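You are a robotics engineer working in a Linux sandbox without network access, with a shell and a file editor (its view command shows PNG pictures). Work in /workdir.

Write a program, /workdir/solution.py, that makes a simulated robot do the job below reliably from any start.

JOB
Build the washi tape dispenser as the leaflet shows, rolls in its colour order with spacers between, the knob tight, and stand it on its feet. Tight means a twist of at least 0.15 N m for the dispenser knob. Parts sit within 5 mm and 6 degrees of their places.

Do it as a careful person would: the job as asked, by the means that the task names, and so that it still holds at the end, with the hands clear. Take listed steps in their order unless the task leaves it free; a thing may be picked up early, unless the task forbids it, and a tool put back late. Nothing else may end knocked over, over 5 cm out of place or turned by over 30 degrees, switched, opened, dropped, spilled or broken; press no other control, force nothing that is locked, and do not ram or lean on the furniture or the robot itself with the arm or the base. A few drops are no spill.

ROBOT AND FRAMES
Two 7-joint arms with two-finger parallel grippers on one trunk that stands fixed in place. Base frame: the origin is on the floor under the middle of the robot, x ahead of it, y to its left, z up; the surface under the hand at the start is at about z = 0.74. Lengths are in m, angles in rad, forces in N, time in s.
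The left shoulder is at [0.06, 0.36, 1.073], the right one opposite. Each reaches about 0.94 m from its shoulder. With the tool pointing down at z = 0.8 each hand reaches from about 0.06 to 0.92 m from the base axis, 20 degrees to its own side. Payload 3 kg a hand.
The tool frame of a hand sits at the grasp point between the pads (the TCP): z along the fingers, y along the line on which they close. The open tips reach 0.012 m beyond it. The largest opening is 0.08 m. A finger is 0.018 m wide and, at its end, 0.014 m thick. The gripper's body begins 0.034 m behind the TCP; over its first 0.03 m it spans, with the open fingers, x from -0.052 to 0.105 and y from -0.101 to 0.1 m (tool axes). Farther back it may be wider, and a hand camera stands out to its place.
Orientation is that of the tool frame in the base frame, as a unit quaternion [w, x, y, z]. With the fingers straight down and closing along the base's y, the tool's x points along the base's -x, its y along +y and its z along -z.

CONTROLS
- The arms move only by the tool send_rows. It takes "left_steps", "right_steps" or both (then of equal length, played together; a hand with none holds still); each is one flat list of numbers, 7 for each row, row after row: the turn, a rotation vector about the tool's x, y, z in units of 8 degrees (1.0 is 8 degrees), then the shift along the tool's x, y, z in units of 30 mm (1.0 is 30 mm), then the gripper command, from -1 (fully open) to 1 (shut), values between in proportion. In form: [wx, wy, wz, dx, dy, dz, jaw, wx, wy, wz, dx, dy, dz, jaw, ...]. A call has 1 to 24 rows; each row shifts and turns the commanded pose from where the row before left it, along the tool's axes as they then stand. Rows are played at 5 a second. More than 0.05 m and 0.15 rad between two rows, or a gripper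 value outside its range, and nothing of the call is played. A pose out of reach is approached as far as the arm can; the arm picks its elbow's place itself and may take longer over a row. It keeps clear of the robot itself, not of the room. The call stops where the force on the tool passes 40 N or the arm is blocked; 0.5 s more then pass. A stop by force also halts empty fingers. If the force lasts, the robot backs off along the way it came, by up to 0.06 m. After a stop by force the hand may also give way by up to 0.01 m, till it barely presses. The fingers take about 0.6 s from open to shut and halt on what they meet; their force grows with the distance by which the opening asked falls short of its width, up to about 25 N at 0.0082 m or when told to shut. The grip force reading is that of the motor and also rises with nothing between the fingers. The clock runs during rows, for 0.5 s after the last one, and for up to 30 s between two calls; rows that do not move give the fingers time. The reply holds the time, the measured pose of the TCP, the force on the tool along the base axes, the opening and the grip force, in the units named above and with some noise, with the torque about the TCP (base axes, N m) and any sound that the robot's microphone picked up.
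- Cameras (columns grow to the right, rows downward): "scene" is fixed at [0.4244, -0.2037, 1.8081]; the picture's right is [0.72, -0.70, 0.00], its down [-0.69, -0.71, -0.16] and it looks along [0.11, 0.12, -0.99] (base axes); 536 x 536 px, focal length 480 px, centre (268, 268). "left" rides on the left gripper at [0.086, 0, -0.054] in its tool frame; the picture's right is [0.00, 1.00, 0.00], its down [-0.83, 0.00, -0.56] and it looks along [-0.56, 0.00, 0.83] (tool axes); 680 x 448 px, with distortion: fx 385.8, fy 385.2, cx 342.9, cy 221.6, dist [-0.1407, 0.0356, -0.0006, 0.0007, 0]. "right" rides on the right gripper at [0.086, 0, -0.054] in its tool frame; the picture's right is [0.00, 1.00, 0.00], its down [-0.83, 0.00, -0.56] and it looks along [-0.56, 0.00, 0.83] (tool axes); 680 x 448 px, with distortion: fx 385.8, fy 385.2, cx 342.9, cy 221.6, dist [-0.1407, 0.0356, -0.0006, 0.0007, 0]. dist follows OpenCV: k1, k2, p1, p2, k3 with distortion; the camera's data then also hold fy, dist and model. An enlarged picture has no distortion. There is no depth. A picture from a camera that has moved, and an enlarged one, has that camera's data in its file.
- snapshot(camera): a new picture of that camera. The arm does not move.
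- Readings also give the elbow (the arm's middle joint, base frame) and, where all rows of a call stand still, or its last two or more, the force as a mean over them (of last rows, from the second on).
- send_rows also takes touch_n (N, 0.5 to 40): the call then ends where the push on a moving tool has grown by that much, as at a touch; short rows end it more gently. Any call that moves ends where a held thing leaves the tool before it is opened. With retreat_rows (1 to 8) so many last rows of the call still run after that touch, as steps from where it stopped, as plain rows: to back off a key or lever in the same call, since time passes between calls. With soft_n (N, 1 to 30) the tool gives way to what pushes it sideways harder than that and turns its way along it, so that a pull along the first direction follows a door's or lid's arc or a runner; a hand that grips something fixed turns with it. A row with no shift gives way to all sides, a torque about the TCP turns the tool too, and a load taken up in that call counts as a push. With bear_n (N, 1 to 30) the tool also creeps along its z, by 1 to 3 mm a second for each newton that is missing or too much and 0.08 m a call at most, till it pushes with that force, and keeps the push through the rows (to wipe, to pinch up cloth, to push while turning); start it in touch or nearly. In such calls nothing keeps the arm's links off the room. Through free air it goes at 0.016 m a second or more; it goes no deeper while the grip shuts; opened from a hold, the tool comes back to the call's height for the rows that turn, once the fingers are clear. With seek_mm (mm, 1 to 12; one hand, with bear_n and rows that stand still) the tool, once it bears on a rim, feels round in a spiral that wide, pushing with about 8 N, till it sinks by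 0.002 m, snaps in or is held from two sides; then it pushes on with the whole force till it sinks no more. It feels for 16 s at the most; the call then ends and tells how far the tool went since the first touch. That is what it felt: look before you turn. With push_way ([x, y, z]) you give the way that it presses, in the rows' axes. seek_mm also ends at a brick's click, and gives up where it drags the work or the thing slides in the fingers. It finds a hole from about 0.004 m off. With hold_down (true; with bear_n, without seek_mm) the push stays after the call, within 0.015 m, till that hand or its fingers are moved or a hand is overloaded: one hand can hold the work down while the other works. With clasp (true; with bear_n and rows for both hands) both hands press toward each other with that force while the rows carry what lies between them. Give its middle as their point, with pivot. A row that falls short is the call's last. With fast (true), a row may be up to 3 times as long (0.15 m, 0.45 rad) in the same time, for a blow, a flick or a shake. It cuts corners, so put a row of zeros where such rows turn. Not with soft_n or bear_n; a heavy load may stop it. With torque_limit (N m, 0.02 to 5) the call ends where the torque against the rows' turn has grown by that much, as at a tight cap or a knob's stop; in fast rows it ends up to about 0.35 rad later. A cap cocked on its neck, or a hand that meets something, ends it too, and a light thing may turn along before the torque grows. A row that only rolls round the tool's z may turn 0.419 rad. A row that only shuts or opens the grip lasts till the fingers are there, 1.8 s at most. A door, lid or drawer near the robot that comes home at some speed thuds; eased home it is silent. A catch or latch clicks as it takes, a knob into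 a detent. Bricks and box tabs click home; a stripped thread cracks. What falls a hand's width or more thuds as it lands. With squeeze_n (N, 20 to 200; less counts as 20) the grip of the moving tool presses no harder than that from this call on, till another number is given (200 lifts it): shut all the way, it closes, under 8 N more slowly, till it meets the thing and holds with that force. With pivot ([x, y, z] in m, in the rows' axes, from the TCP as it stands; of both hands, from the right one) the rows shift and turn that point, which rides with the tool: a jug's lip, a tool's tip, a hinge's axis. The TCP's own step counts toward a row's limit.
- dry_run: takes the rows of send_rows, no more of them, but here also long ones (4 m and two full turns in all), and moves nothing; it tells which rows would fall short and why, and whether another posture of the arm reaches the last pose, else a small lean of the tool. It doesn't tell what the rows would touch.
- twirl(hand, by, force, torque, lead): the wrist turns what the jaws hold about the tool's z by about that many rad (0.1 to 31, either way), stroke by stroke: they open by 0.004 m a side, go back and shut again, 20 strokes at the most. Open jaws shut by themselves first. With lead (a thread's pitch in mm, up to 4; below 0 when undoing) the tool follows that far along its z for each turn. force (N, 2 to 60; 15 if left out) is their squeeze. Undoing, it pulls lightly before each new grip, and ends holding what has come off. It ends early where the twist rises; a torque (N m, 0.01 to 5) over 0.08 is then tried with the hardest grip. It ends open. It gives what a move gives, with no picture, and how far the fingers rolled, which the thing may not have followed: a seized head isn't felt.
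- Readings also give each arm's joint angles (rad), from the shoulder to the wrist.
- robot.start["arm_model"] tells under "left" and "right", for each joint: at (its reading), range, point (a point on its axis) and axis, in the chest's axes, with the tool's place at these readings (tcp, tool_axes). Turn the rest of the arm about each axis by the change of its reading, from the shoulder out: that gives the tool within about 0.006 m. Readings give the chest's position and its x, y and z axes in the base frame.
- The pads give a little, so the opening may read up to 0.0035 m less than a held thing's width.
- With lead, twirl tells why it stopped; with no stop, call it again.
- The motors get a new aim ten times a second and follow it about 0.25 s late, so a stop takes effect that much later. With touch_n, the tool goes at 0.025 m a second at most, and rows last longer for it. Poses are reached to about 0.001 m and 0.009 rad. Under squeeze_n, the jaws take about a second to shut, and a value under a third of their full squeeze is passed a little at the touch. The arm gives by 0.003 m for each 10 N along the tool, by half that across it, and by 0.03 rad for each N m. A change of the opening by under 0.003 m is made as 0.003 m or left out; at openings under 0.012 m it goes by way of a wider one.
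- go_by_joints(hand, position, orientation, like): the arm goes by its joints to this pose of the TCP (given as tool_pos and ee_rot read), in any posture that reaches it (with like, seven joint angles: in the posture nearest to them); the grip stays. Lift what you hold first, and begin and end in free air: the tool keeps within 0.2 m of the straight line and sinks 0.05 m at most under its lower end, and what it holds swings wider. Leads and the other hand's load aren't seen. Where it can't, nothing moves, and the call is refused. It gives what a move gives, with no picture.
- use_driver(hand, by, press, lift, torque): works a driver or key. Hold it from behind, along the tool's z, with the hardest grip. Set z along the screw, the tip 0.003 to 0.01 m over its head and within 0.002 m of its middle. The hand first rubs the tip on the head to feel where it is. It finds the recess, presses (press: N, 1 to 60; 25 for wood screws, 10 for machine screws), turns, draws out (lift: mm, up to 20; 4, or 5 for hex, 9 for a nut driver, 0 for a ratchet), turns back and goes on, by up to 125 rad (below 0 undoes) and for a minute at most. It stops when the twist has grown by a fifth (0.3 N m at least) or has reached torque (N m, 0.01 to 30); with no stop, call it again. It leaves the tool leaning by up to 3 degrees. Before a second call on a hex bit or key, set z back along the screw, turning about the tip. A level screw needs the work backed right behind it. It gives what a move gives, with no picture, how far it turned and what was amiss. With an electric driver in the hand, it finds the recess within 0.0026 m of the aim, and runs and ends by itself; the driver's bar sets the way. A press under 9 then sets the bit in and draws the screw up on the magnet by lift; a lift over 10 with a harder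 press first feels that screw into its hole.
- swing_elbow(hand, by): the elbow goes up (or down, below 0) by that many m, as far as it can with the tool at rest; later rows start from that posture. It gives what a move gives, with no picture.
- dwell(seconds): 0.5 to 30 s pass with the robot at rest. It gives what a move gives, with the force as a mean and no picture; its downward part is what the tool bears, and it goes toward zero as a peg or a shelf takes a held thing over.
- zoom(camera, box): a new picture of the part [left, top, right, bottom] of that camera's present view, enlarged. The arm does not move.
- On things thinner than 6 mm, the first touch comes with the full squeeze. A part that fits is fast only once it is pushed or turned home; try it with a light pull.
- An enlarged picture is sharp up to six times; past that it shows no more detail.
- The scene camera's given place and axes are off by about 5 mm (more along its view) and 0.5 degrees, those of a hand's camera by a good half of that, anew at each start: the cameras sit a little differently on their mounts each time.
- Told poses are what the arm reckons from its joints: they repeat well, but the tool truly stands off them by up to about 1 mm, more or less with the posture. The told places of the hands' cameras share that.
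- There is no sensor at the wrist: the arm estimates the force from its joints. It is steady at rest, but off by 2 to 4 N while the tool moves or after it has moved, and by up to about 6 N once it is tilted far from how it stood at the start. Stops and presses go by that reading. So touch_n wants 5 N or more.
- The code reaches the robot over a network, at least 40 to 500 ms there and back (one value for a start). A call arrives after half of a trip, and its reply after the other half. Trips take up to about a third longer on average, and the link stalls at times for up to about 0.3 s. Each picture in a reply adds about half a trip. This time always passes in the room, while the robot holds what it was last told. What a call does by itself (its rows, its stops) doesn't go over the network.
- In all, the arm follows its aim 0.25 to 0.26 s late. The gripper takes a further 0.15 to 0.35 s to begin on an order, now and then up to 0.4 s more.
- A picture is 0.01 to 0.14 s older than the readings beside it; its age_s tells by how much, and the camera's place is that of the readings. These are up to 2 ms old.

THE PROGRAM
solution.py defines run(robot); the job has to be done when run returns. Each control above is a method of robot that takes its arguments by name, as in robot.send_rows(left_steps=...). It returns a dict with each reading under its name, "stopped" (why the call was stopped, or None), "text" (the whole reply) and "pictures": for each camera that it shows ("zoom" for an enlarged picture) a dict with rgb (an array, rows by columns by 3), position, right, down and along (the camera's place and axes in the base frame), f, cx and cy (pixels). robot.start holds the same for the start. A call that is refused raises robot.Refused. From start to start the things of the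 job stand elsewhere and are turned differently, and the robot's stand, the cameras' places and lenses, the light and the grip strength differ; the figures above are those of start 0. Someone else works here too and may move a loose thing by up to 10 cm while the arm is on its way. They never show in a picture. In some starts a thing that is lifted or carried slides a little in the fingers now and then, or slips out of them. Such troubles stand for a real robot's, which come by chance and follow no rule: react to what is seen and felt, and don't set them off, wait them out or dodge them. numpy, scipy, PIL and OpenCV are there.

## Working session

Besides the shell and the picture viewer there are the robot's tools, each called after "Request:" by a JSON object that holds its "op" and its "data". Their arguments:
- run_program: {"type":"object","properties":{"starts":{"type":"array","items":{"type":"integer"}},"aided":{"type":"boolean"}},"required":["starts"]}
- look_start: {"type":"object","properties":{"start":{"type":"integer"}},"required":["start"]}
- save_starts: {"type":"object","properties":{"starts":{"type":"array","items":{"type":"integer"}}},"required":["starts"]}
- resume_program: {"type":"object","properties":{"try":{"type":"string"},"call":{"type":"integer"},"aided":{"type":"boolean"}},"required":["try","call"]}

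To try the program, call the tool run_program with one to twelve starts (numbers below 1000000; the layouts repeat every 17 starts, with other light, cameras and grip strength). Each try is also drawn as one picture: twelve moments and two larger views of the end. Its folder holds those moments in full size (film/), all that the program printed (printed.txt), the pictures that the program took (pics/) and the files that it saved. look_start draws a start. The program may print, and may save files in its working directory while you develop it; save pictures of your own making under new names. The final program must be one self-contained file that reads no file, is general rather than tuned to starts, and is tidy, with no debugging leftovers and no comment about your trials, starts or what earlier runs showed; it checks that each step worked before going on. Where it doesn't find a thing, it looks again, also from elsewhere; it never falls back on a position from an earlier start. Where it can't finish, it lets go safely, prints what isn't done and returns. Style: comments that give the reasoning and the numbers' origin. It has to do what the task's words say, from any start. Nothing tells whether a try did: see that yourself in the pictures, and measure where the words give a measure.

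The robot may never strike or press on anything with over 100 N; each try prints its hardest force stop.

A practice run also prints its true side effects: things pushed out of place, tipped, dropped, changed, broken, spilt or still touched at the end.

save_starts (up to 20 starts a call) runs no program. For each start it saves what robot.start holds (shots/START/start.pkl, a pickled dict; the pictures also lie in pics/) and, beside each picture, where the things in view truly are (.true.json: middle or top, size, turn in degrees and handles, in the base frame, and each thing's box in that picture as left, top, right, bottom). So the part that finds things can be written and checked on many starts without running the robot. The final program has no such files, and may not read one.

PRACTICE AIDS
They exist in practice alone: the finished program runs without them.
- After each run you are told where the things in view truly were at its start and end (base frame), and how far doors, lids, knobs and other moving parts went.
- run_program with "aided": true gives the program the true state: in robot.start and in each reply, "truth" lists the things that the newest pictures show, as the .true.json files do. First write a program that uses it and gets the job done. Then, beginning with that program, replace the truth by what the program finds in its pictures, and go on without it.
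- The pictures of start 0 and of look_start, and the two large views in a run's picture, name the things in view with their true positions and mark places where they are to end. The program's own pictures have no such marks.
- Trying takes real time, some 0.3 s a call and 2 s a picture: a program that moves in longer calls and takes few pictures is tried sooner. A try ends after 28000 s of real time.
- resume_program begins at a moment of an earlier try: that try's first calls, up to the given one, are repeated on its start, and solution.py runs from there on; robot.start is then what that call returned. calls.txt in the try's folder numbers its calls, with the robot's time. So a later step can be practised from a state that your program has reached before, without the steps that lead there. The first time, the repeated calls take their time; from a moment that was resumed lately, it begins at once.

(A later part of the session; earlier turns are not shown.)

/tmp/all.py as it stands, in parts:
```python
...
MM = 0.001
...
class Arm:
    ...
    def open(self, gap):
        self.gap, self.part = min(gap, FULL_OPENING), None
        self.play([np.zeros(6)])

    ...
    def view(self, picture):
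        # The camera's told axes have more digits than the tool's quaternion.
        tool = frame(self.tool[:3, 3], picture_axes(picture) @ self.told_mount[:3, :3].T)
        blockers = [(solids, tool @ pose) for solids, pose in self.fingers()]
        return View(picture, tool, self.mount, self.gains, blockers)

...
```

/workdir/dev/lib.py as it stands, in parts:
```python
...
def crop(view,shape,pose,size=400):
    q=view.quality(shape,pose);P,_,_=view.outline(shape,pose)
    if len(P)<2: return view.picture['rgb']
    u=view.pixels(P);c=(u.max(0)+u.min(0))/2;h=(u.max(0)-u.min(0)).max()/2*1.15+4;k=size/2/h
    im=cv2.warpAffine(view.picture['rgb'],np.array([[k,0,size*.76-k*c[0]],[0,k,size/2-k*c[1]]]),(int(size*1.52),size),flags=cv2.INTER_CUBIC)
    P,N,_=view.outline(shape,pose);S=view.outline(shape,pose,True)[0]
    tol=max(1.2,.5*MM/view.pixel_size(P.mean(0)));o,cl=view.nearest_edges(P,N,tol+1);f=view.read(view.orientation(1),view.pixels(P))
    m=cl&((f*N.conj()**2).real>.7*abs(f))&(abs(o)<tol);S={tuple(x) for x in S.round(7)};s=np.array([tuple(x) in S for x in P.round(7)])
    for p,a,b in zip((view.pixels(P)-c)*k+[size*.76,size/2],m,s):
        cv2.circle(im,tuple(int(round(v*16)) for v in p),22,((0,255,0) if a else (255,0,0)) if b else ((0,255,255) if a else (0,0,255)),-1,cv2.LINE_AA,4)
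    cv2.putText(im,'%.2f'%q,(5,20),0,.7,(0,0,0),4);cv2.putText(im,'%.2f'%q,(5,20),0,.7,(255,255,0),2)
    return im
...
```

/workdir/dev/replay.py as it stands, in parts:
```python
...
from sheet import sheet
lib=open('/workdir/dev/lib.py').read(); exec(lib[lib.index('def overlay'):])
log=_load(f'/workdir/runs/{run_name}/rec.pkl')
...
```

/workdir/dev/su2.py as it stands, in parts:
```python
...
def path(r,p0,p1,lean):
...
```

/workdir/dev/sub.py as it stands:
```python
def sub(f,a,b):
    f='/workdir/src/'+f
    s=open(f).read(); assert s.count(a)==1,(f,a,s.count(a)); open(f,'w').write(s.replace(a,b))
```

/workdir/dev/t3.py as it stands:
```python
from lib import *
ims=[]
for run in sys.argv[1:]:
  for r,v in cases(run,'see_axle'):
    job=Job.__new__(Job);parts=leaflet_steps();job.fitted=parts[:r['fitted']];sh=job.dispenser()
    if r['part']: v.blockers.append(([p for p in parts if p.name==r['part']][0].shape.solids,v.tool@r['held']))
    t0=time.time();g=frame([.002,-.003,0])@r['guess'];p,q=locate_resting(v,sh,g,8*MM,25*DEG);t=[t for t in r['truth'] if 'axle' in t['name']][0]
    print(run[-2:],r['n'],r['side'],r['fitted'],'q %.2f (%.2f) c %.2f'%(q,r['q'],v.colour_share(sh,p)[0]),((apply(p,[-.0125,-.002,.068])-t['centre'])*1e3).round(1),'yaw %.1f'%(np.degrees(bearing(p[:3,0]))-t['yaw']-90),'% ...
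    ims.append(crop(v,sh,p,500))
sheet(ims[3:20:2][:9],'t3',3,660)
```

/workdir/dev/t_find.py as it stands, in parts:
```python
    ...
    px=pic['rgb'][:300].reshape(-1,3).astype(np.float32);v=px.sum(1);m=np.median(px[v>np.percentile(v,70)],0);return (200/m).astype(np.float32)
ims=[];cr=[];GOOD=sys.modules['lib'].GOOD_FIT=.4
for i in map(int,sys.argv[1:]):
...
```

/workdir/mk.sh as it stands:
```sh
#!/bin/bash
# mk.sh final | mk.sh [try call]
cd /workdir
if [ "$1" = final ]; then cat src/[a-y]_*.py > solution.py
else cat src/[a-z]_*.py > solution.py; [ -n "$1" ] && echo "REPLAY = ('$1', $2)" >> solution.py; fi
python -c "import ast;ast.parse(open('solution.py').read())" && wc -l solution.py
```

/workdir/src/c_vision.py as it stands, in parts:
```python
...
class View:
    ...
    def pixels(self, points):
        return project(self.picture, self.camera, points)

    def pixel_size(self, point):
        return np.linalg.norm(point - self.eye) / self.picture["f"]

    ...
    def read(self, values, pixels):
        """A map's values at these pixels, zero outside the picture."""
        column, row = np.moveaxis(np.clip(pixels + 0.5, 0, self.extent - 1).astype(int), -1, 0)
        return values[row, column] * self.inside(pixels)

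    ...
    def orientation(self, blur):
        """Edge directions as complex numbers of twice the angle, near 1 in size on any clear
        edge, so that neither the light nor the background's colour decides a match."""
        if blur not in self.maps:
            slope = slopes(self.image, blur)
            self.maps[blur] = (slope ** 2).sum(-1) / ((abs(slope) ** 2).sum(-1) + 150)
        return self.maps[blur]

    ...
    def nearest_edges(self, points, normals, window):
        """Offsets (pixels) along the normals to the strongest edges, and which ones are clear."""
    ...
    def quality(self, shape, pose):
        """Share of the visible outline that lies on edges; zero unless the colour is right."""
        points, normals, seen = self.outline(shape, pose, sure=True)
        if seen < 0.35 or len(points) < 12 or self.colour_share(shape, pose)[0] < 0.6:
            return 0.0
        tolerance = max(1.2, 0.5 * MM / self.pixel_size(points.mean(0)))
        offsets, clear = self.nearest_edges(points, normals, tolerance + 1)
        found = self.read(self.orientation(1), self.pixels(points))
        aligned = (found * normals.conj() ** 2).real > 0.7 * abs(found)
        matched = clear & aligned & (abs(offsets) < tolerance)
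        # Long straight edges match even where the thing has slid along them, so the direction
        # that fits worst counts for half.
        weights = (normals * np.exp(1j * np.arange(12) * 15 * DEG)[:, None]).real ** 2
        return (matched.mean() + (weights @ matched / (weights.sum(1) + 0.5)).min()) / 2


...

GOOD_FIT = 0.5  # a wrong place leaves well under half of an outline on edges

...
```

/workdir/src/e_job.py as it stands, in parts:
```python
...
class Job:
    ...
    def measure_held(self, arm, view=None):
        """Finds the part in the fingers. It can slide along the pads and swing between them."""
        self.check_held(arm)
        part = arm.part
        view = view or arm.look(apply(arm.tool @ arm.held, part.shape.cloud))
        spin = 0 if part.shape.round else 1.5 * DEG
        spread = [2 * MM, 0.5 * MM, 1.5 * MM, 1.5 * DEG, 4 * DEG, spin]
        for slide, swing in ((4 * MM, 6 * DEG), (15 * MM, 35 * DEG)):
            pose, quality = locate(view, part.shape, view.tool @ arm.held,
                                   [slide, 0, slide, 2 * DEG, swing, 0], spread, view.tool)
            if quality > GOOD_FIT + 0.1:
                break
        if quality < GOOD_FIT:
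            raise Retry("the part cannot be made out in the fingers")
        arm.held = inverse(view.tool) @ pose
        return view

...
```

View /workdir/view/b.png

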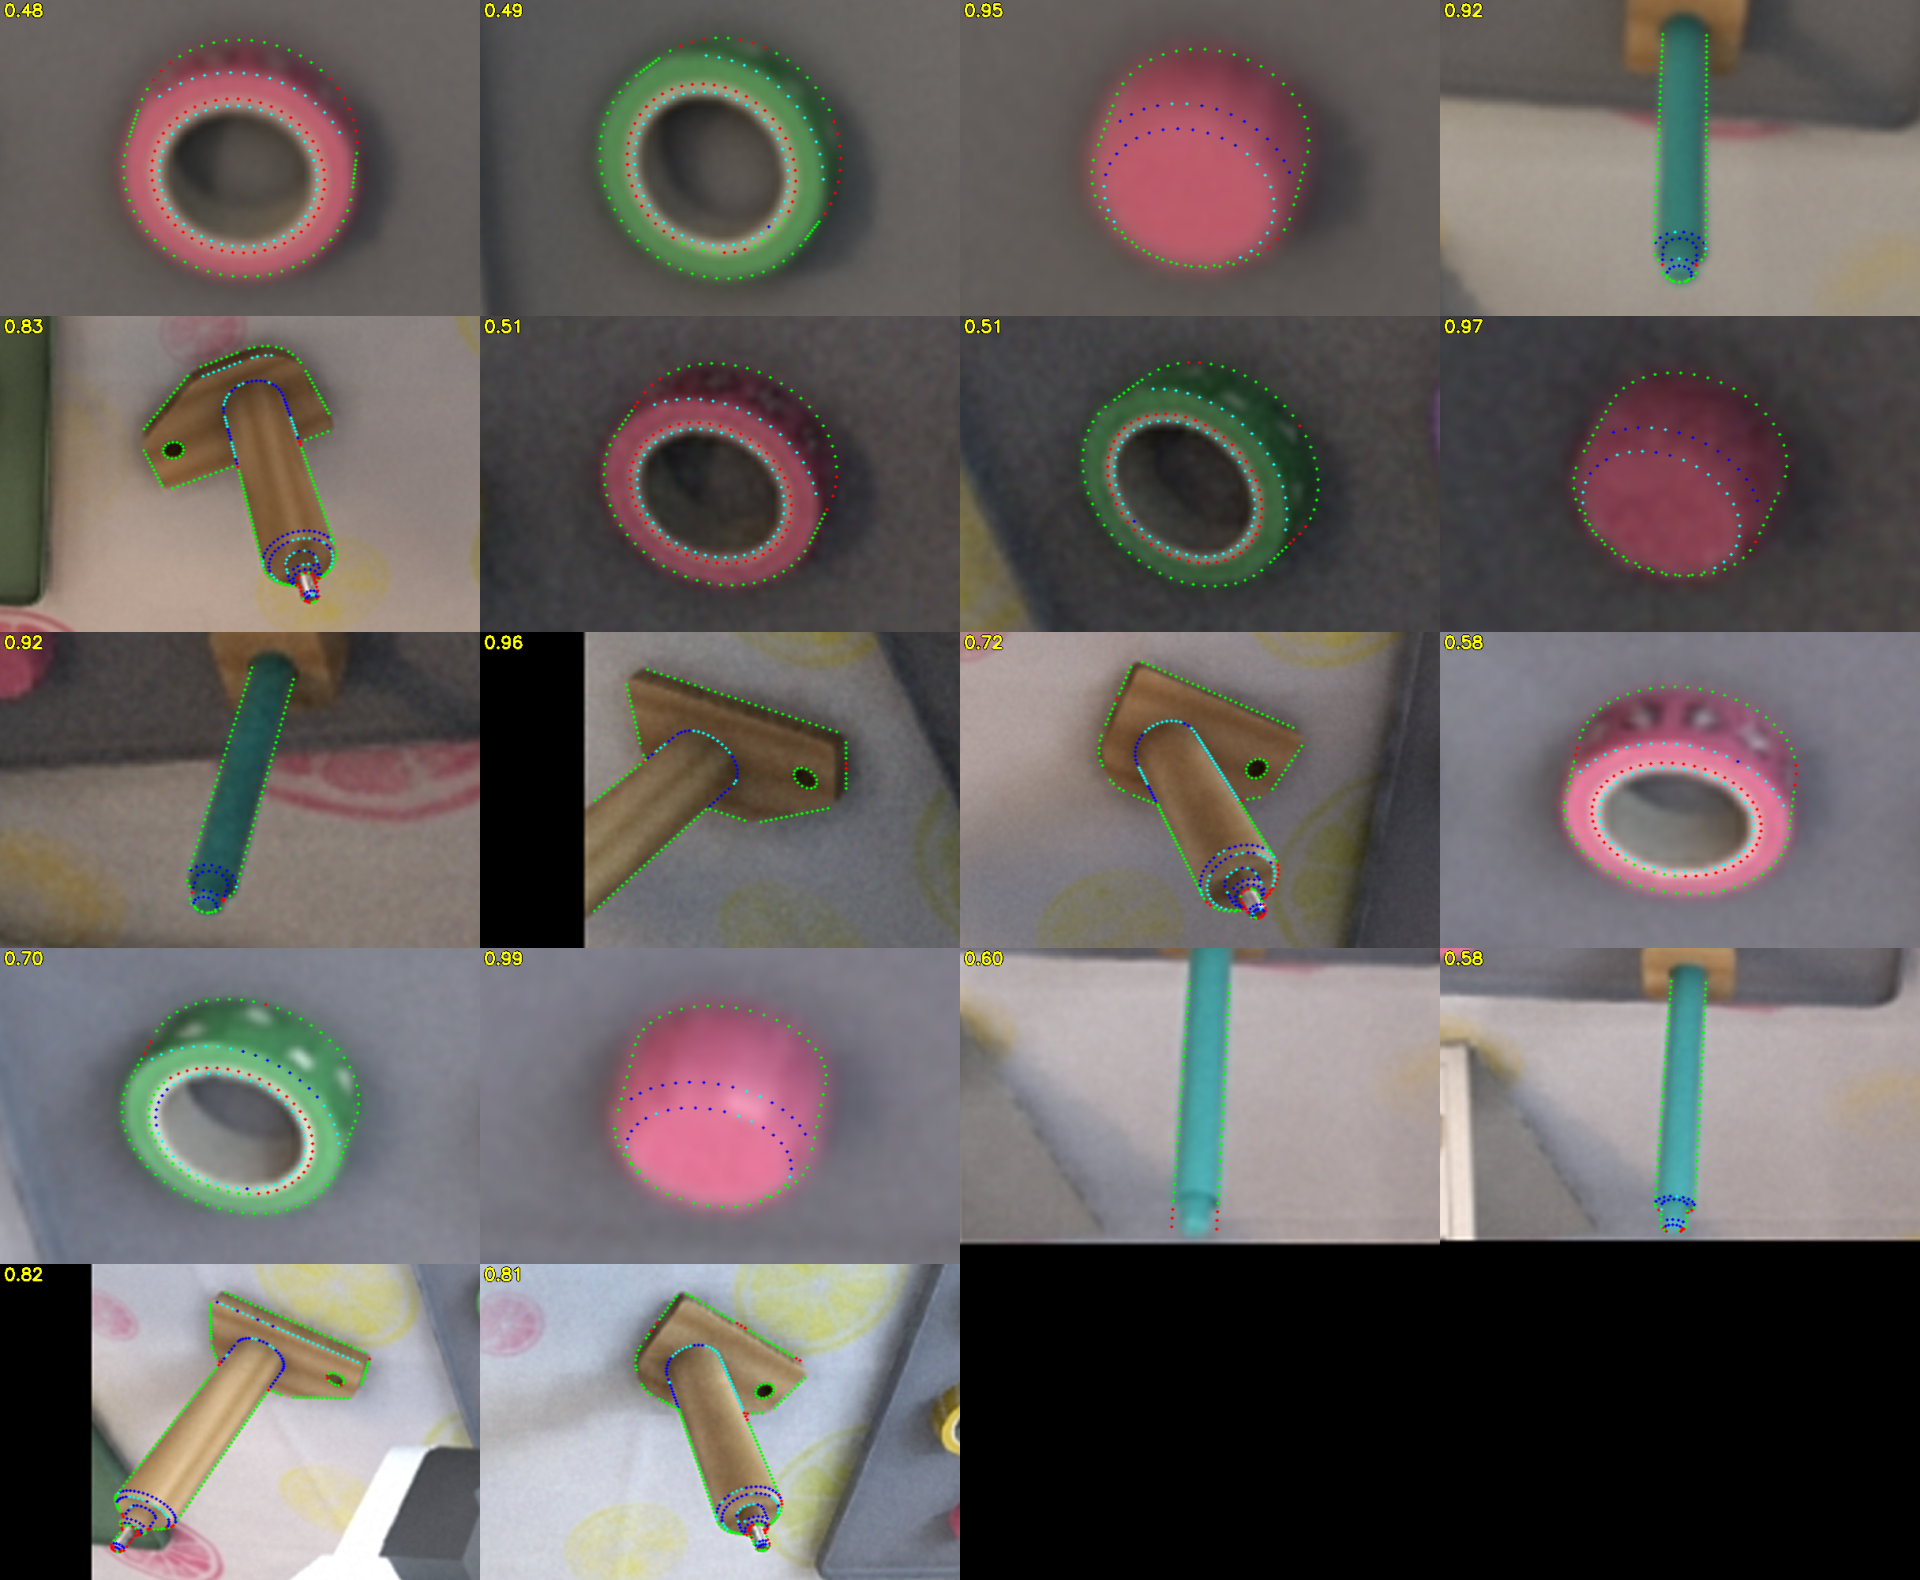

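```bash
cd /workdir && python - <<'E'
import sys; sys.path.insert(0,'dev')
from sub import sub
sub('c_vision.py','''        tolerance = max(1.2, 0.5 * MM / self.pixel_size(points.mean(0)))
''','''        # Rings have 0.7 mm of play on the axle, and blur merges edges within two pixels.
        tolerance = max(2.0, 0.7 * MM / self.pixel_size(points.mean(0)))
''')
E
sed -i 's/tol=max(1.2,.5\*MM/tol=max(2,.7*MM/' dev/lib.py
python dev/t_find.py 0 1 2 3 4 5 6 7 8 9 10 11 12 13 14 15 16; python dev/t3.py 012_start2 012_start3 | cut -c1-40 | paste - - -
```

```text
0 left 2.2s pink:0.80(7) orange:0.89(7) yellow:0.97(8) green:0.81(9) blue:0.86(7) purple:0.80(8) knob:0.99(7),0.58(330),0.51(319) rail:0.93(6) axle:0.78(7) tray 0.52 []
0 right 3.3s spacer:1.00(2),1.00(2),0.99(3),0.99(3),0.99(2) side:0.92(1),0.57(269) axle:0.76(0) tray 0.73 [(2, 0)]
1 left 2.7s pink:0.75(1) orange:0.76(2) yellow:0.84(2) green:0.72(0) blue:0.88(2) purple:0.71(2) knob:0.99(1) rail:0.85(2) axle: tray 0.61 [(2, 0)]
1 right 3.1s spacer:0.99(1),0.96(1) side:0.98(1) axle: tray 0.65 []
2 left 2.0s pink:0.90(4) orange:0.86(4) yellow:0.81(4) green:0.91(2) blue:0.80(4) purple:0.80(3) knob:0.99(4) rail:0.89(4) axle:0.85(4) tray 0.58 []
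2 right 3.4s spacer:1.00(2),1.00(1),0.99(2),0.99(2),0.99(3) side:0.93(2) axle:0.78(2) tray 0.82 [(3, 1)]
3 left 2.0s pink:0.84(3) orange:0.91(3) yellow:0.79(4) green:0.82(3) blue:0.87(4) purple:0.86(3) knob:0.99(3) rail:0.86(3) axle:0.85(2) tray 0.48 []
3 right 3.1s spacer:1.00(2),1.00(3),0.99(2),0.99(3),0.99(4) side:0.89(4),0.49(341) axle:0.66(3) tray 0.82 [(5, 0)]
4 left 2.0s pink:0.85(6) orange:0.89(5) yellow:0.82(5) green:0.83(5) blue:0.96(5) purple:0.73(4) knob:0.99(6) rail:0.91(7) axle:0.82(5),0.45(17) tray 0.47 [(8, 0)]
4 right 2.9s spacer:0.99(3),0.99(3),0.99(4),0.99(3),0.99(2) side:0.94(2),0.50(262) axle:0.78(4) tray 0.76 []
5 left 2.0s pink:0.96(1) orange:0.96(1) yellow:0.82(3) green:0.77(2) blue:0.76(2) purple:0.75(2) knob:0.99(3) rail:0.82(3) axle:0.80(4) tray 0.67 []
5 right 2.7s spacer:0.99(5),0.99(5),0.99(6),0.99(5),0.99(5) side:0.96(6),0.45(215) axle:0.79(6) tray 0.67 [(8, 0)]
6 left 1.9s pink:0.64(3) orange:0.63(3) yellow:0.92(4) green:0.66(4) blue:0.70(3) purple:0.62(4) knob:0.99(3) rail:0.93(3) axle: tray 0.59 [(5, 0)]
6 right 3.2s spacer:1.00(1),1.00(1),1.00(1),0.99(1),0.99(1) side:0.74(1),0.51(217) axle:0.79(1) tray 0.78 []
7 left 1.9s pink:0.88(6) orange:0.82(5) yellow:0.83(7) green:0.76(6) blue:0.86(6) purple:0.72(6) knob:0.99(7) rail:0.92(6) axle:0.88(7) tray 0.62 []
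7 right 3.0s spacer:1.00(3),1.00(3),0.99(3),0.99(3),0.99(3) side:0.68(4),0.53(289) axle:0.72(3) tray 0.76 [(1, 0)]
8 left 2.0s pink:0.86(4) orange:0.96(5) yellow:0.78(4) green:0.82(4) blue:0.79(4) purple:0.79(5) knob:0.99(3) rail:0.89(2) axle:0.78(4) tray 0.54 []
8 right 3.1s spacer:1.00(1),1.00(0),1.00(1),0.99(1),0.99(2) side:0.92(1),0.61(263) axle:0.81(1) tray 0.80 [(1, 1)]
9 left 2.2s pink:0.55(1) orange:0.61(2) yellow:0.80(2) green:0.46(2) blue:0.71(2) purple: knob:0.99(2) rail:0.92(2) axle: tray 0.62 [(2, 0)]
9 right 3.1s spacer:1.00(3),0.99(3),0.99(4),0.99(4),0.99(2) side:0.94(4),0.68(226) axle:0.85(4) tray 0.73 []
10 left 2.1s pink:0.72(1) orange:0.78(1) yellow:0.89(2) green:0.76(2) blue:0.87(1) purple:0.58(1) knob:0.99(2) rail:0.86(3) axle:0.87(3) tray 0.55 [(5, 0)]
10 right 3.1s spacer:0.99(3),0.99(3),0.99(3),0.99(4),0.99(4) side:0.99(4),0.63(261) axle:0.77(4) tray 0.78 []
11 left 2.2s pink:0.77(5) orange:0.83(4) yellow:0.81(4) green:0.71(3) blue:0.76(3) purple:0.69(4) knob:0.99(5) rail:0.86(5) axle:0.86(5) tray 0.57 []
11 right 3.0s spacer:1.00(0),1.00(1),0.99(0),0.99(1),0.99(2) side:0.84(3),0.44(245) axle:0.82(2) tray 0.63 [(3, 0)]
12 left 1.8s pink:0.58(2) orange:0.82(2) yellow:0.86(3) green:0.70(3) blue:0.62(2) purple:0.70(3) knob:0.99(3) rail:0.93(3) axle:0.95(4) tray 0.53 []
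12 right 3.2s spacer:1.00(2),0.99(2),0.99(2),0.99(2),0.96(2) side:0.91(2),0.43(219) axle:0.82(3) tray 0.70 [(1, 0)]
13 left 2.3s pink:0.93(1) orange:0.95(1) yellow:0.84(0) green:0.81(1) blue:0.80(2) purple:0.75(1) knob:0.99(1),0.41(376) rail:0.80(2) axle:0.81(1) tray 0.60 [(1, 0)]
13 right 2.6s spacer:1.00(3),0.99(3),0.99(4),0.99(4),0.99(4) side:0.89(4),0.56(262) axle:0.78(3) tray 0.84 []
14 left 1.9s pink:0.81(3) orange:0.82(2) yellow:0.79(3) green:0.75(2) blue:0.95(3) purple:0.73(3) knob:0.99(4) rail:0.85(7) axle:0.71(4) tray 0.55 [(7, 1)]
14 right 2.4s spacer:0.99(3),0.99(4),0.99(3),0.99(5),0.99(4) side:0.92(4),0.63(215) axle:0.78(1) tray 0.67 []
15 left 2.1s pink:0.91(2) orange:0.90(2) yellow:0.80(4) green:0.84(3) blue:0.81(2) purple:0.77(2) knob:0.99(2) rail:0.62(30),0.52(4) axle:0.82(1) tray 0.53 [(3, 0)]
15 right 2.7s spacer:0.99(3),0.99(4),0.99(3),0.99(4),0.99(4) side:0.93(3),0.56(333) axle:0.76(1) tray 0.71 []
16 left 2.9s pink:0.94(1) orange:0.91(0) yellow:0.80(2) green:0.79(1) blue:0.80(1) purple:0.74(1) knob:0.99(2) rail:0.83(2) axle: tray 0.58 []
16 right 2.6s spacer:1.00(3),0.99(3),0.99(3),0.99(4),0.99(3) side:0.95(3),0.62(288) axle:0.55(3) tray 0.68 [(3, 0)]
t2 32 right 0 q 0.89 (0.89) c 0.99 [ 0.3	t2 40 right 0 q 0.95 (0.94) c 0.98 [-0.1	t2 48 left 0 q 0.93 (0.91) c 1.00 [ 0.2 
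t2 72 right 1 q 0.69 (0.78) c 0.98 [ 0.4	t2 94 left 2 q 0.91 (0.89) c 1.00 [0.8 0	t2 107 right 3 q 0.67 (0.72) c 1.00 [ 0.
t2 120 left 4 q 0.91 (0.92) c 1.00 [0.7 	t2 133 right 5 q 0.69 (0.72) c 0.97 [ 0.	t2 146 left 6 q 0.91 (0.93) c 1.00 [ 0.7
t2 159 right 7 q 0.68 (0.71) c 0.98 [0.4	t2 172 left 8 q 0.87 (0.91) c 1.00 [ 0.7	t2 185 right 9 q 0.68 (0.67) c 0.98 [ 0.
t2 198 left 10 q 0.86 (0.83) c 1.00 [ 0.	t2 210 left 11 q 0.00 (1.00) c 0.74 [ 0.	t2 229 right 12 q 0.76 (0.28) c 0.88 [ 1
t2 255 right 12 q 0.76 (0.46) c 0.84 [ 0	t2 270 right 12 q 0.76 (0.57) c 0.85 [ 0	t2 283 right 12 q 0.72 (0.37) c 0.92 [ 0
t2 299 right 12 q 0.73 (0.53) c 0.92 [ 0	t2 323 right 12 q 0.72 (0.34) c 0.94 [ 0	t3 31 left 0 q 0.93 (0.93) c 0.99 [0.7 1
t3 39 left 0 q 0.92 (0.95) c 0.99 [1.9 0	t3 46 left 0 q 0.92 (0.92) c 0.99 [1.6 0	t3 59 right 1 q 0.69 (0.72) c 0.96 [ 0.7
t3 107 right 1 q 0.68 (0.72) c 0.96 [0.3	t3 120 right 1 q 0.70 (0.77) c 0.96 [0.2	t3 133 left 2 q 0.90 (0.88) c 0.99 [2.2 
t3 146 right 3 q 0.74 (0.70) c 0.99 [0. 	t3 170 right 3 q 0.78 (0.72) c 0.99 [1. 	t3 205 right 3 q 0.78 (0.70) c 0.99 [0.7
```

```bash
cd /workdir && cp src/c_vision.py /tmp/c_old.py && python - <<'E'
import sys; sys.path.insert(0,'dev')
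from sub import sub
sub('c_vision.py','''        # Rings have 0.7 mm of play on the axle, and blur merges edges within two pixels.
        tolerance = max(2.0, 0.7 * MM / self.pixel_size(points.mean(0)))
        offsets, clear = self.nearest_edges(points, normals, tolerance + 1)
        found = self.read(self.orientation(1), self.pixels(points))
        aligned = (found * normals.conj() ** 2).real > 0.7 * abs(found)
        matched = clear & aligned & (abs(offsets) < tolerance)
''','''        # With this blur an edge counts up to about 0.7 mm away, the rings' play on the axle.
        blur = max(1, round(0.3 * MM / self.pixel_size(points.mean(0))))
        found = self.read(self.orientation(blur), self.pixels(points)) * normals.conj() ** 2
        matched = found.real > np.maximum(0.7 * abs(found), 0.1)
''')
E
python - <<'E'
s=open('/workdir/dev/lib.py').read()
a=s.index("    tol=max(2");b=s.index("S={tuple(x)")
s=s[:a]+"    f=view.read(view.orientation(max(1,round(.3*MM/view.pixel_size(P.mean(0))))),view.pixels(P))*N.conj()**2\n    m=f.real>np.maximum(.7*abs(f),.1);"+s[b:]
open('/workdir/dev/lib.py','w').write(s)
E
python dev/t_find.py 0 1 2 3 4 5 6 7 8 9 10 11 12 13 14 15 16; python dev/t3.py 012_start2 012_start3 | cut -c1-40 | paste - - -
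```

```text
0 left 2.0s pink:1.00(7) orange:1.00(7) yellow:1.00(8) green:1.00(9) blue:1.00(7) purple:1.00(8) knob:0.99(7),0.56(330),0.55(319) rail:0.93(6) axle:0.84(7) tray 0.52 []
0 right 3.1s spacer:1.00(2),1.00(2),0.99(3),0.99(3),0.99(2) side:0.96(1),0.50(262) axle:0.78(0) tray 0.73 [(1, 0)]
1 left 2.4s pink:1.00(1) orange:1.00(2) yellow:1.00(2) green:0.98(0) blue:1.00(2) purple:0.95(2) knob:0.99(1) rail:0.85(2) axle: tray 0.61 [(2, 0)]
1 right 3.0s spacer:0.99(1),0.99(1),0.41(551) side:0.98(1),0.46(352) axle: tray 0.12 []
2 left 2.0s pink:1.00(4) orange:1.00(4) yellow:1.00(4) green:1.00(2) blue:1.00(4) purple:0.97(3) knob:0.99(4),0.49(362) rail:0.89(4) axle:0.86(4) tray 0.58 []
2 right 3.3s spacer:1.00(2),1.00(1),0.99(2),0.99(2),0.99(3) side:0.96(2),0.59(286) axle:0.92(2) tray 0.81 [(2, 1)]
3 left 1.9s pink:1.00(3) orange:1.00(3) yellow:1.00(4) green:1.00(3) blue:1.00(4) purple:0.97(3) knob:0.99(3) rail:0.86(3) axle:0.89(2) tray 0.48 []
3 right 3.1s spacer:1.00(2),1.00(3),0.99(2),0.99(3),0.99(4),0.43(417),0.41(537) side:0.95(4),0.62(341) axle:0.76(3) tray 0.27 [(87, 1)]
4 left 2.0s pink:1.00(6) orange:1.00(5) yellow:1.00(5) green:1.00(5) blue:1.00(5) purple:0.97(4) knob:0.99(6) rail:0.91(7) axle:0.86(5),0.51(9) tray 0.47 [(8, 0)]
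4 right 3.1s spacer:0.99(3),0.99(3),0.99(4),0.99(3),0.99(2),0.45(191) side:0.97(2),0.68(262) axle:0.82(4) tray 0.74 []
5 left 2.1s pink:0.98(1) orange:1.00(1) yellow:1.00(3) green:1.00(2) blue:1.00(2) purple:0.94(2) knob:0.99(3) rail:0.82(3) axle:0.82(4) tray 0.67 []
5 right 2.5s spacer:0.99(5),0.99(5),0.99(6),0.99(5),0.99(5),0.42(259) side:0.97(6),0.55(215),0.40(4) axle:0.78(6) tray 0.67 [(8, 0)]
6 left 1.8s pink:1.00(3) orange:1.00(3) yellow:1.00(4) green:1.00(4) blue:1.00(3) purple:1.00(4) knob:0.99(3) rail:0.93(3) axle: tray 0.59 [(5, 0)]
6 right 3.1s spacer:1.00(1),1.00(1),1.00(1),0.99(1),0.99(1),0.48(422),0.42(405) side:0.97(1),0.69(217) axle:0.93(1) tray 0.28 []
7 left 1.8s pink:1.00(6) orange:1.00(5) yellow:1.00(7) green:1.00(6) blue:1.00(6) purple:0.91(6) knob:0.99(7) rail:0.92(6) axle:0.99(7),0.61(28) tray 0.62 []
7 right 3.0s spacer:1.00(3),1.00(3),0.99(3),0.99(3),0.99(3) side:0.99(4),0.71(289) axle:0.82(3) tray 0.76 [(1, 0)]
8 left 1.9s pink:0.98(4) orange:1.00(5) yellow:1.00(4) green:1.00(4) blue:1.00(4) purple:1.00(5) knob:0.99(3),0.49(347) rail:0.89(2) axle:0.80(4) tray 0.54 []
8 right 2.9s spacer:1.00(1),1.00(0),1.00(1),0.99(1),0.99(2) side:0.94(1),0.63(263) axle:0.85(1) tray 0.80 [(1, 1)]
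9 left 2.1s pink:1.00(1) orange:1.00(2) yellow:0.98(2) green:1.00(2) blue:1.00(2) purple:1.00(1) knob:0.99(2) rail:0.92(2) axle: tray 0.61 [(2, 0)]
9 right 2.9s spacer:1.00(3),0.99(3),0.99(4),0.99(4),0.99(2) side:0.95(4),0.73(226),0.45(5) axle:0.88(4) tray 0.73 []
10 left 2.1s pink:1.00(1) orange:1.00(1) yellow:1.00(2) green:1.00(2) blue:1.00(1) purple:0.95(1) knob:0.99(2) rail:0.86(3) axle:0.89(3) tray 0.55 [(5, 0)]
10 right 2.9s spacer:0.99(3),0.99(3),0.99(3),0.99(4),0.99(4) side:0.99(4),0.65(261) axle:0.83(4) tray 0.78 []
11 left 2.0s pink:0.98(5) orange:1.00(4) yellow:1.00(4) green:1.00(3) blue:0.94(3) purple:0.95(4) knob:0.99(5) rail:0.87(5) axle:0.89(5) tray 0.57 []
11 right 2.8s spacer:1.00(0),1.00(1),0.99(0),0.99(1),0.99(2) side:0.97(3),0.51(244) axle:0.88(2) tray 0.62 [(1, 0)]
12 left 1.7s pink:1.00(2) orange:1.00(2) yellow:1.00(3) green:1.00(3) blue:1.00(2) purple:1.00(3) knob:0.99(3) rail:0.93(3) axle:0.96(4) tray 0.53 []
12 right 3.0s spacer:1.00(2),0.99(2),0.99(2),0.99(2),0.99(2) side:0.93(2),0.72(219) axle:0.86(3) tray 0.70 [(1, 0)]
13 left 2.2s pink:1.00(1) orange:1.00(1) yellow:1.00(0) green:1.00(1) blue:1.00(2) purple:0.94(1) knob:0.99(1),0.45(376) rail:0.80(2) axle:0.82(1) tray 0.60 [(1, 0)]
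13 right 2.4s spacer:1.00(3),0.99(3),0.99(4),0.99(4),0.99(4),0.42(166) side:0.95(4),0.70(262) axle:0.86(3) tray 0.84 []
14 left 1.9s pink:0.98(3) orange:1.00(2) yellow:1.00(3) green:1.00(2) blue:1.00(3) purple:0.95(3) knob:0.99(4) rail:0.85(7) axle:0.75(4) tray 0.55 [(7, 1)]
14 right 2.4s spacer:0.99(3),0.99(4),0.99(3),0.99(5),0.99(4),0.47(424) side:0.95(4),0.70(215) axle:0.84(1) tray 0.37 []
15 left 1.9s pink:0.98(2) orange:1.00(2) yellow:1.00(4) green:1.00(3) blue:1.00(2) purple:0.94(2) knob:0.99(2) rail:0.68(4),0.66(30) axle:0.83(1) tray 0.53 [(3, 0)]
15 right 2.7s spacer:0.99(3),0.99(4),0.99(3),0.99(4),0.99(4),0.41(421) side:0.96(3),0.64(333),0.42(334) axle:0.85(1) tray 0.29 []
16 left 2.9s pink:0.97(1) orange:1.00(0) yellow:1.00(2) green:0.98(1) blue:1.00(1) purple:0.96(1) knob:0.99(2) rail:0.83(2) axle: tray 0.58 []
16 right 2.6s spacer:1.00(3),0.99(3),0.99(3),0.99(4),0.99(3) side:0.95(3),0.72(290) axle:0.64(3) tray 0.68 [(3, 0)]
t2 32 right 0 q 0.94 (0.89) c 0.99 [ 0.3	t2 40 right 0 q 0.96 (0.94) c 0.98 [-0.1	t2 48 left 0 q 0.96 (0.91) c 1.00 [ 0.2 
t2 72 right 1 q 0.97 (0.78) c 0.98 [ 0.4	t2 94 left 2 q 0.94 (0.89) c 1.00 [0.8 0	t2 107 right 3 q 0.96 (0.72) c 1.00 [ 0.
t2 120 left 4 q 0.95 (0.92) c 1.00 [0.7 	t2 133 right 5 q 0.94 (0.72) c 0.97 [ 0.	t2 146 left 6 q 0.95 (0.93) c 1.00 [ 0.7
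t2 159 right 7 q 0.97 (0.71) c 0.98 [0.4	t2 172 left 8 q 0.97 (0.91) c 1.00 [ 0.7	t2 185 right 9 q 0.96 (0.67) c 0.98 [ 0.
t2 198 left 10 q 0.93 (0.83) c 1.00 [ 0.	t2 210 left 11 q 0.00 (1.00) c 0.74 [ 0.	t2 229 right 12 q 0.98 (0.28) c 0.88 [ 1
t2 255 right 12 q 0.98 (0.46) c 0.84 [ 0	t2 270 right 12 q 0.98 (0.57) c 0.85 [ 0	t2 283 right 12 q 0.98 (0.37) c 0.92 [ 0
t2 299 right 12 q 0.99 (0.53) c 0.92 [ 0	t2 323 right 12 q 0.97 (0.34) c 0.94 [ 0	t3 31 left 0 q 0.96 (0.93) c 0.99 [0.7 1
t3 39 left 0 q 0.95 (0.95) c 0.99 [1.9 0	t3 46 left 0 q 0.95 (0.92) c 0.99 [1.6 0	t3 59 right 1 q 0.95 (0.72) c 0.96 [ 0.7
t3 107 right 1 q 0.96 (0.72) c 0.96 [0.3	t3 120 right 1 q 0.97 (0.77) c 0.96 [0.2	t3 133 left 2 q 0.96 (0.88) c 0.99 [2.2 
t3 146 right 3 q 0.94 (0.70) c 0.99 [0. 	t3 170 right 3 q 0.95 (0.72) c 0.99 [1. 	t3 205 right 3 q 0.96 (0.70) c 0.99 [0.7
```

```bash
cd /workdir && python - <<'E'
import sys; sys.path.insert(0,'dev')
from sub import sub
sub('c_vision.py','GOOD_FIT = 0.5  # a wrong place leaves well under half of an outline on edges','GOOD_FIT = 0.65  # the right place has 0.8 to 1 of an outline on edges, a wrong one about half')
sub('e_job.py','if quality > GOOD_FIT + 0.1:','if quality > GOOD_FIT + 0.15:')
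E
sed -i 's/GOOD_FIT=.4/GOOD_FIT=.6/' dev/t_find.py; cat dev/t1.py; python dev/t1.py 012_start2 012_start3 2>&1 | cut -c1-150
```

```text
from lib import *
ims=[]
for run in ('012_start3','012_start2'):
  for r,v in cases(run,'measure_held'):
    sh=SHAPES[r['shape']]
    spin = 0 if sh.round else 1.5 * DEG
    p,q=locate(v,sh,r['guess'],[4*MM,0,4*MM,2*DEG,6*DEG,0],[2*MM,.5*MM,1.5*MM,1.5*DEG,4*DEG,spin],v.tool)
    h=inverse(v.tool)@p;g=inverse(v.tool)@r['guess'];t=true_of(r,apply(p,sh.middle))
    print(run[-1],r['n'],r['side'],r['shape'],'q %.2f'%q,'vs grasp',((apply(h,sh.middle)-apply(g,sh.middle))*1e3).round(1),np.degrees(h[:2,2]).round(1),'vs truth (tool axes)',((apply(p,sh.middle)-t['centre'])@v.tool[:3,:3]*1e3).round(1),t['tilt'])
    ims.append(crop(v,sh,p))
sheet(ims[::3][:12],'t1',3,600)
3 46 left pink q 0.99 vs grasp [-0.9  0.1  0.7] [-0.3 -0.3] vs truth (tool axes) [-0.1  0.8 -1.1] 0
3 59 right spacer q 0.83 vs grasp [-0.1  0.5  0.2] [-0.5 -0.1] vs truth (tool axes) [ 0.1  0.8 -1.3] 0
3 72 right spacer q 0.84 vs grasp [-0.5  0.6 -0.2] [-0.6  0.9] vs truth (tool axes) [ 0.1  1.  -1.4] 1
3 83 right spacer q 0.79 vs grasp [-0.8  0.5  0.5] [-0.2  0.1] vs truth (tool axes) [-0.5 -0.  -0.7] 0
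3 95 right spacer q 0.82 vs grasp [-0.7  0.5 -0.1] [-0.3  0.7] vs truth (tool axes) [-0.3  1.  -0.9] 0
3 107 right spacer q 0.80 vs grasp [-1.7  0.5 -0.8] [-0.4  0.1] vs truth (tool axes) [ 0.3  0.9 -1.5] 0
3 120 right spacer q 0.85 vs grasp [-1.7  0.5  0.2] [-0.6 -0. ] vs truth (tool axes) [ 0.3  0.2 -2.1] 0
3 133 left orange q 0.99 vs grasp [-1.3  0.1  1.2] [-0.3 -0.2] vs truth (tool axes) [-0.5  1.4 -0.8] 0
3 146 right spacer q 0.79 vs grasp [-0.3  0.4 -0.1] [-0.6  0. ] vs truth (tool axes) [-0.2 -0.1 -1.3] 0
3 159 right spacer q 0.80 vs grasp [-0.   0.4  0.2] [-0.6 -0. ] vs truth (tool axes) [-0.   0.2 -2.1] 0
3 170 right spacer q 0.84 vs grasp [-0.5  0.3  0.3] [-0.5 -0.3] vs truth (tool axes) [-0.4  0.7 -0.7] 0
3 183 right spacer q 0.80 vs grasp [-0.1  0.4  0.1] [-0.3 -0. ] vs truth (tool axes) [-0.7  0.6 -1.4] 0
3 194 right spacer q 0.83 vs grasp [-0.3  0.5 -0.2] [-0.1  0.5] vs truth (tool axes) [-0.2  0.8 -1.4] 1
3 205 right spacer q 0.81 vs grasp [-0.5  0.4  0.2] [-0.3  0.1] vs truth (tool axes) [-0.5 -0.  -1.1] 0
2 48 left pink q 0.98 vs grasp [-0.9  0.2  0.8] [-0.6 -0.1] vs truth (tool axes) [-0.2  0.2 -1.3] 0
2 61 right spacer q 0.83 vs grasp [0.3 0.4 0.1] [-0.5 -0.2] vs truth (tool axes) [ 0.1  0.4 -0.1] 0
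2 72 right spacer q 0.85 vs grasp [ 0.1  0.4 -0. ] [-0.4  0. ] vs truth (tool axes) [ 1.  -0.  -0.8] 0
2 94 left orange q 0.98 vs grasp [-0.9  0.2  2. ] [-0.7  0.2] vs truth (tool axes) [ 0.1  0.1 -1.7] 0
2 107 right spacer q 0.85 vs grasp [-0.1  0.4  0.4] [-0.4  0. ] vs truth (tool axes) [ 0.3 -0.2  0.2] 0
2 120 left yellow q 0.95 vs grasp [-1.   0.2  1. ] [-0.3 -0.1] vs truth (tool axes) [-0.1 -0.  -1.2] 0
2 133 right spacer q 0.84 vs grasp [-0.4  0.4 -0.1] [-0.4  0.1] vs truth (tool axes) [-0.1  0.6 -0.6] 0
2 146 left green q 0.99 vs grasp [-1.   0.2  0.8] [-0.4  0.1] vs truth (tool axes) [ 0.2  0.1 -1.8] 0
2 159 right spacer q 0.86 vs grasp [-0.4  0.4  0. ] [-0.4 -0. ] vs truth (tool axes) [ 0.4 -0.  -0.6] 0
2 172 left blue q 0.99 vs grasp [-0.8  0.2  1.1] [-0.3 -0.2] vs truth (tool axes) [-0.4  0.  -0.8] 0
2 185 right spacer q 0.89 vs grasp [-0.5  0.4  0.3] [-0.2 -0.2] vs truth (tool axes) [-0.   0.5 -0.2] 0
2 198 left purple q 0.96 vs grasp [-1.4  0.2  0.5] [-0.3  0. ] vs truth (tool axes) [-0.6 -0.4 -1.7] 0
2 210 left rail q 0.90 vs grasp [ 0.8  0.4 -0.3] [-0.4 -0.2] vs truth (tool axes) [ 0.3  0.2 -2. ] 0
2 213 left rail q 0.84 vs grasp [0.6 0.3 0. ] [-0.2 -0.2] vs truth (tool axes) [ 1.3 -0.6 -1.5] 0
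2 229 right side q 0.89 vs grasp [-0.4  0.3  0.6] [ 0.3 -0.2] vs truth (tool axes) [-3.9 -1.2 -0.5] 0
2 244 right side q 0.88 vs grasp [-0.5  0.3  0.8] [ 0.3 -0.2] vs truth (tool axes) [-3.1 -0.6 -0.1] 0
2 255 right side q 0.89 vs grasp [-1.1  0.3  1. ] [ 0.2 -0.3] vs truth (tool axes) [-2.9  0.6  0.2] 0
2 270 right side q 0.91 vs grasp [-0.1  0.3  0.8] [0.2 0. ] vs truth (tool axes) [-2.1  0.3  0.1] 0
2 283 right side q 0.87 vs grasp [-0.7  0.3  0.3] [ 0.3 -0. ] vs truth (tool axes) [-2.8  0.1  0.1] 0
2 299 right side q 0.92 vs grasp [-0.5  0.4  0.4] [0.  0.1] vs truth (tool axes) [-2.5 -0.5  0.2] 0
2 312 right side q 0.85 vs grasp [0.  0.3 0. ] [ 0.2 -0. ] vs truth (tool axes) [-3.3 -0.   0.1] 0
2 323 right side q 0.92 vs grasp [-0.1  0.3  0.4] [ 0.1 -0.1] vs truth (tool axes) [-2.   0.7 -0.6] 0
```

```bash
cd /workdir && python - <<'E'
import sys; sys.path.insert(0,'dev')
from sub import sub
sub('e_job.py','if quality > GOOD_FIT + 0.15:','if quality > GOOD_FIT + 0.1:')
E
./mk.sh && echo "SKIP_RINGS = True" >> solution.py
```

```text
1601 solution.py
```

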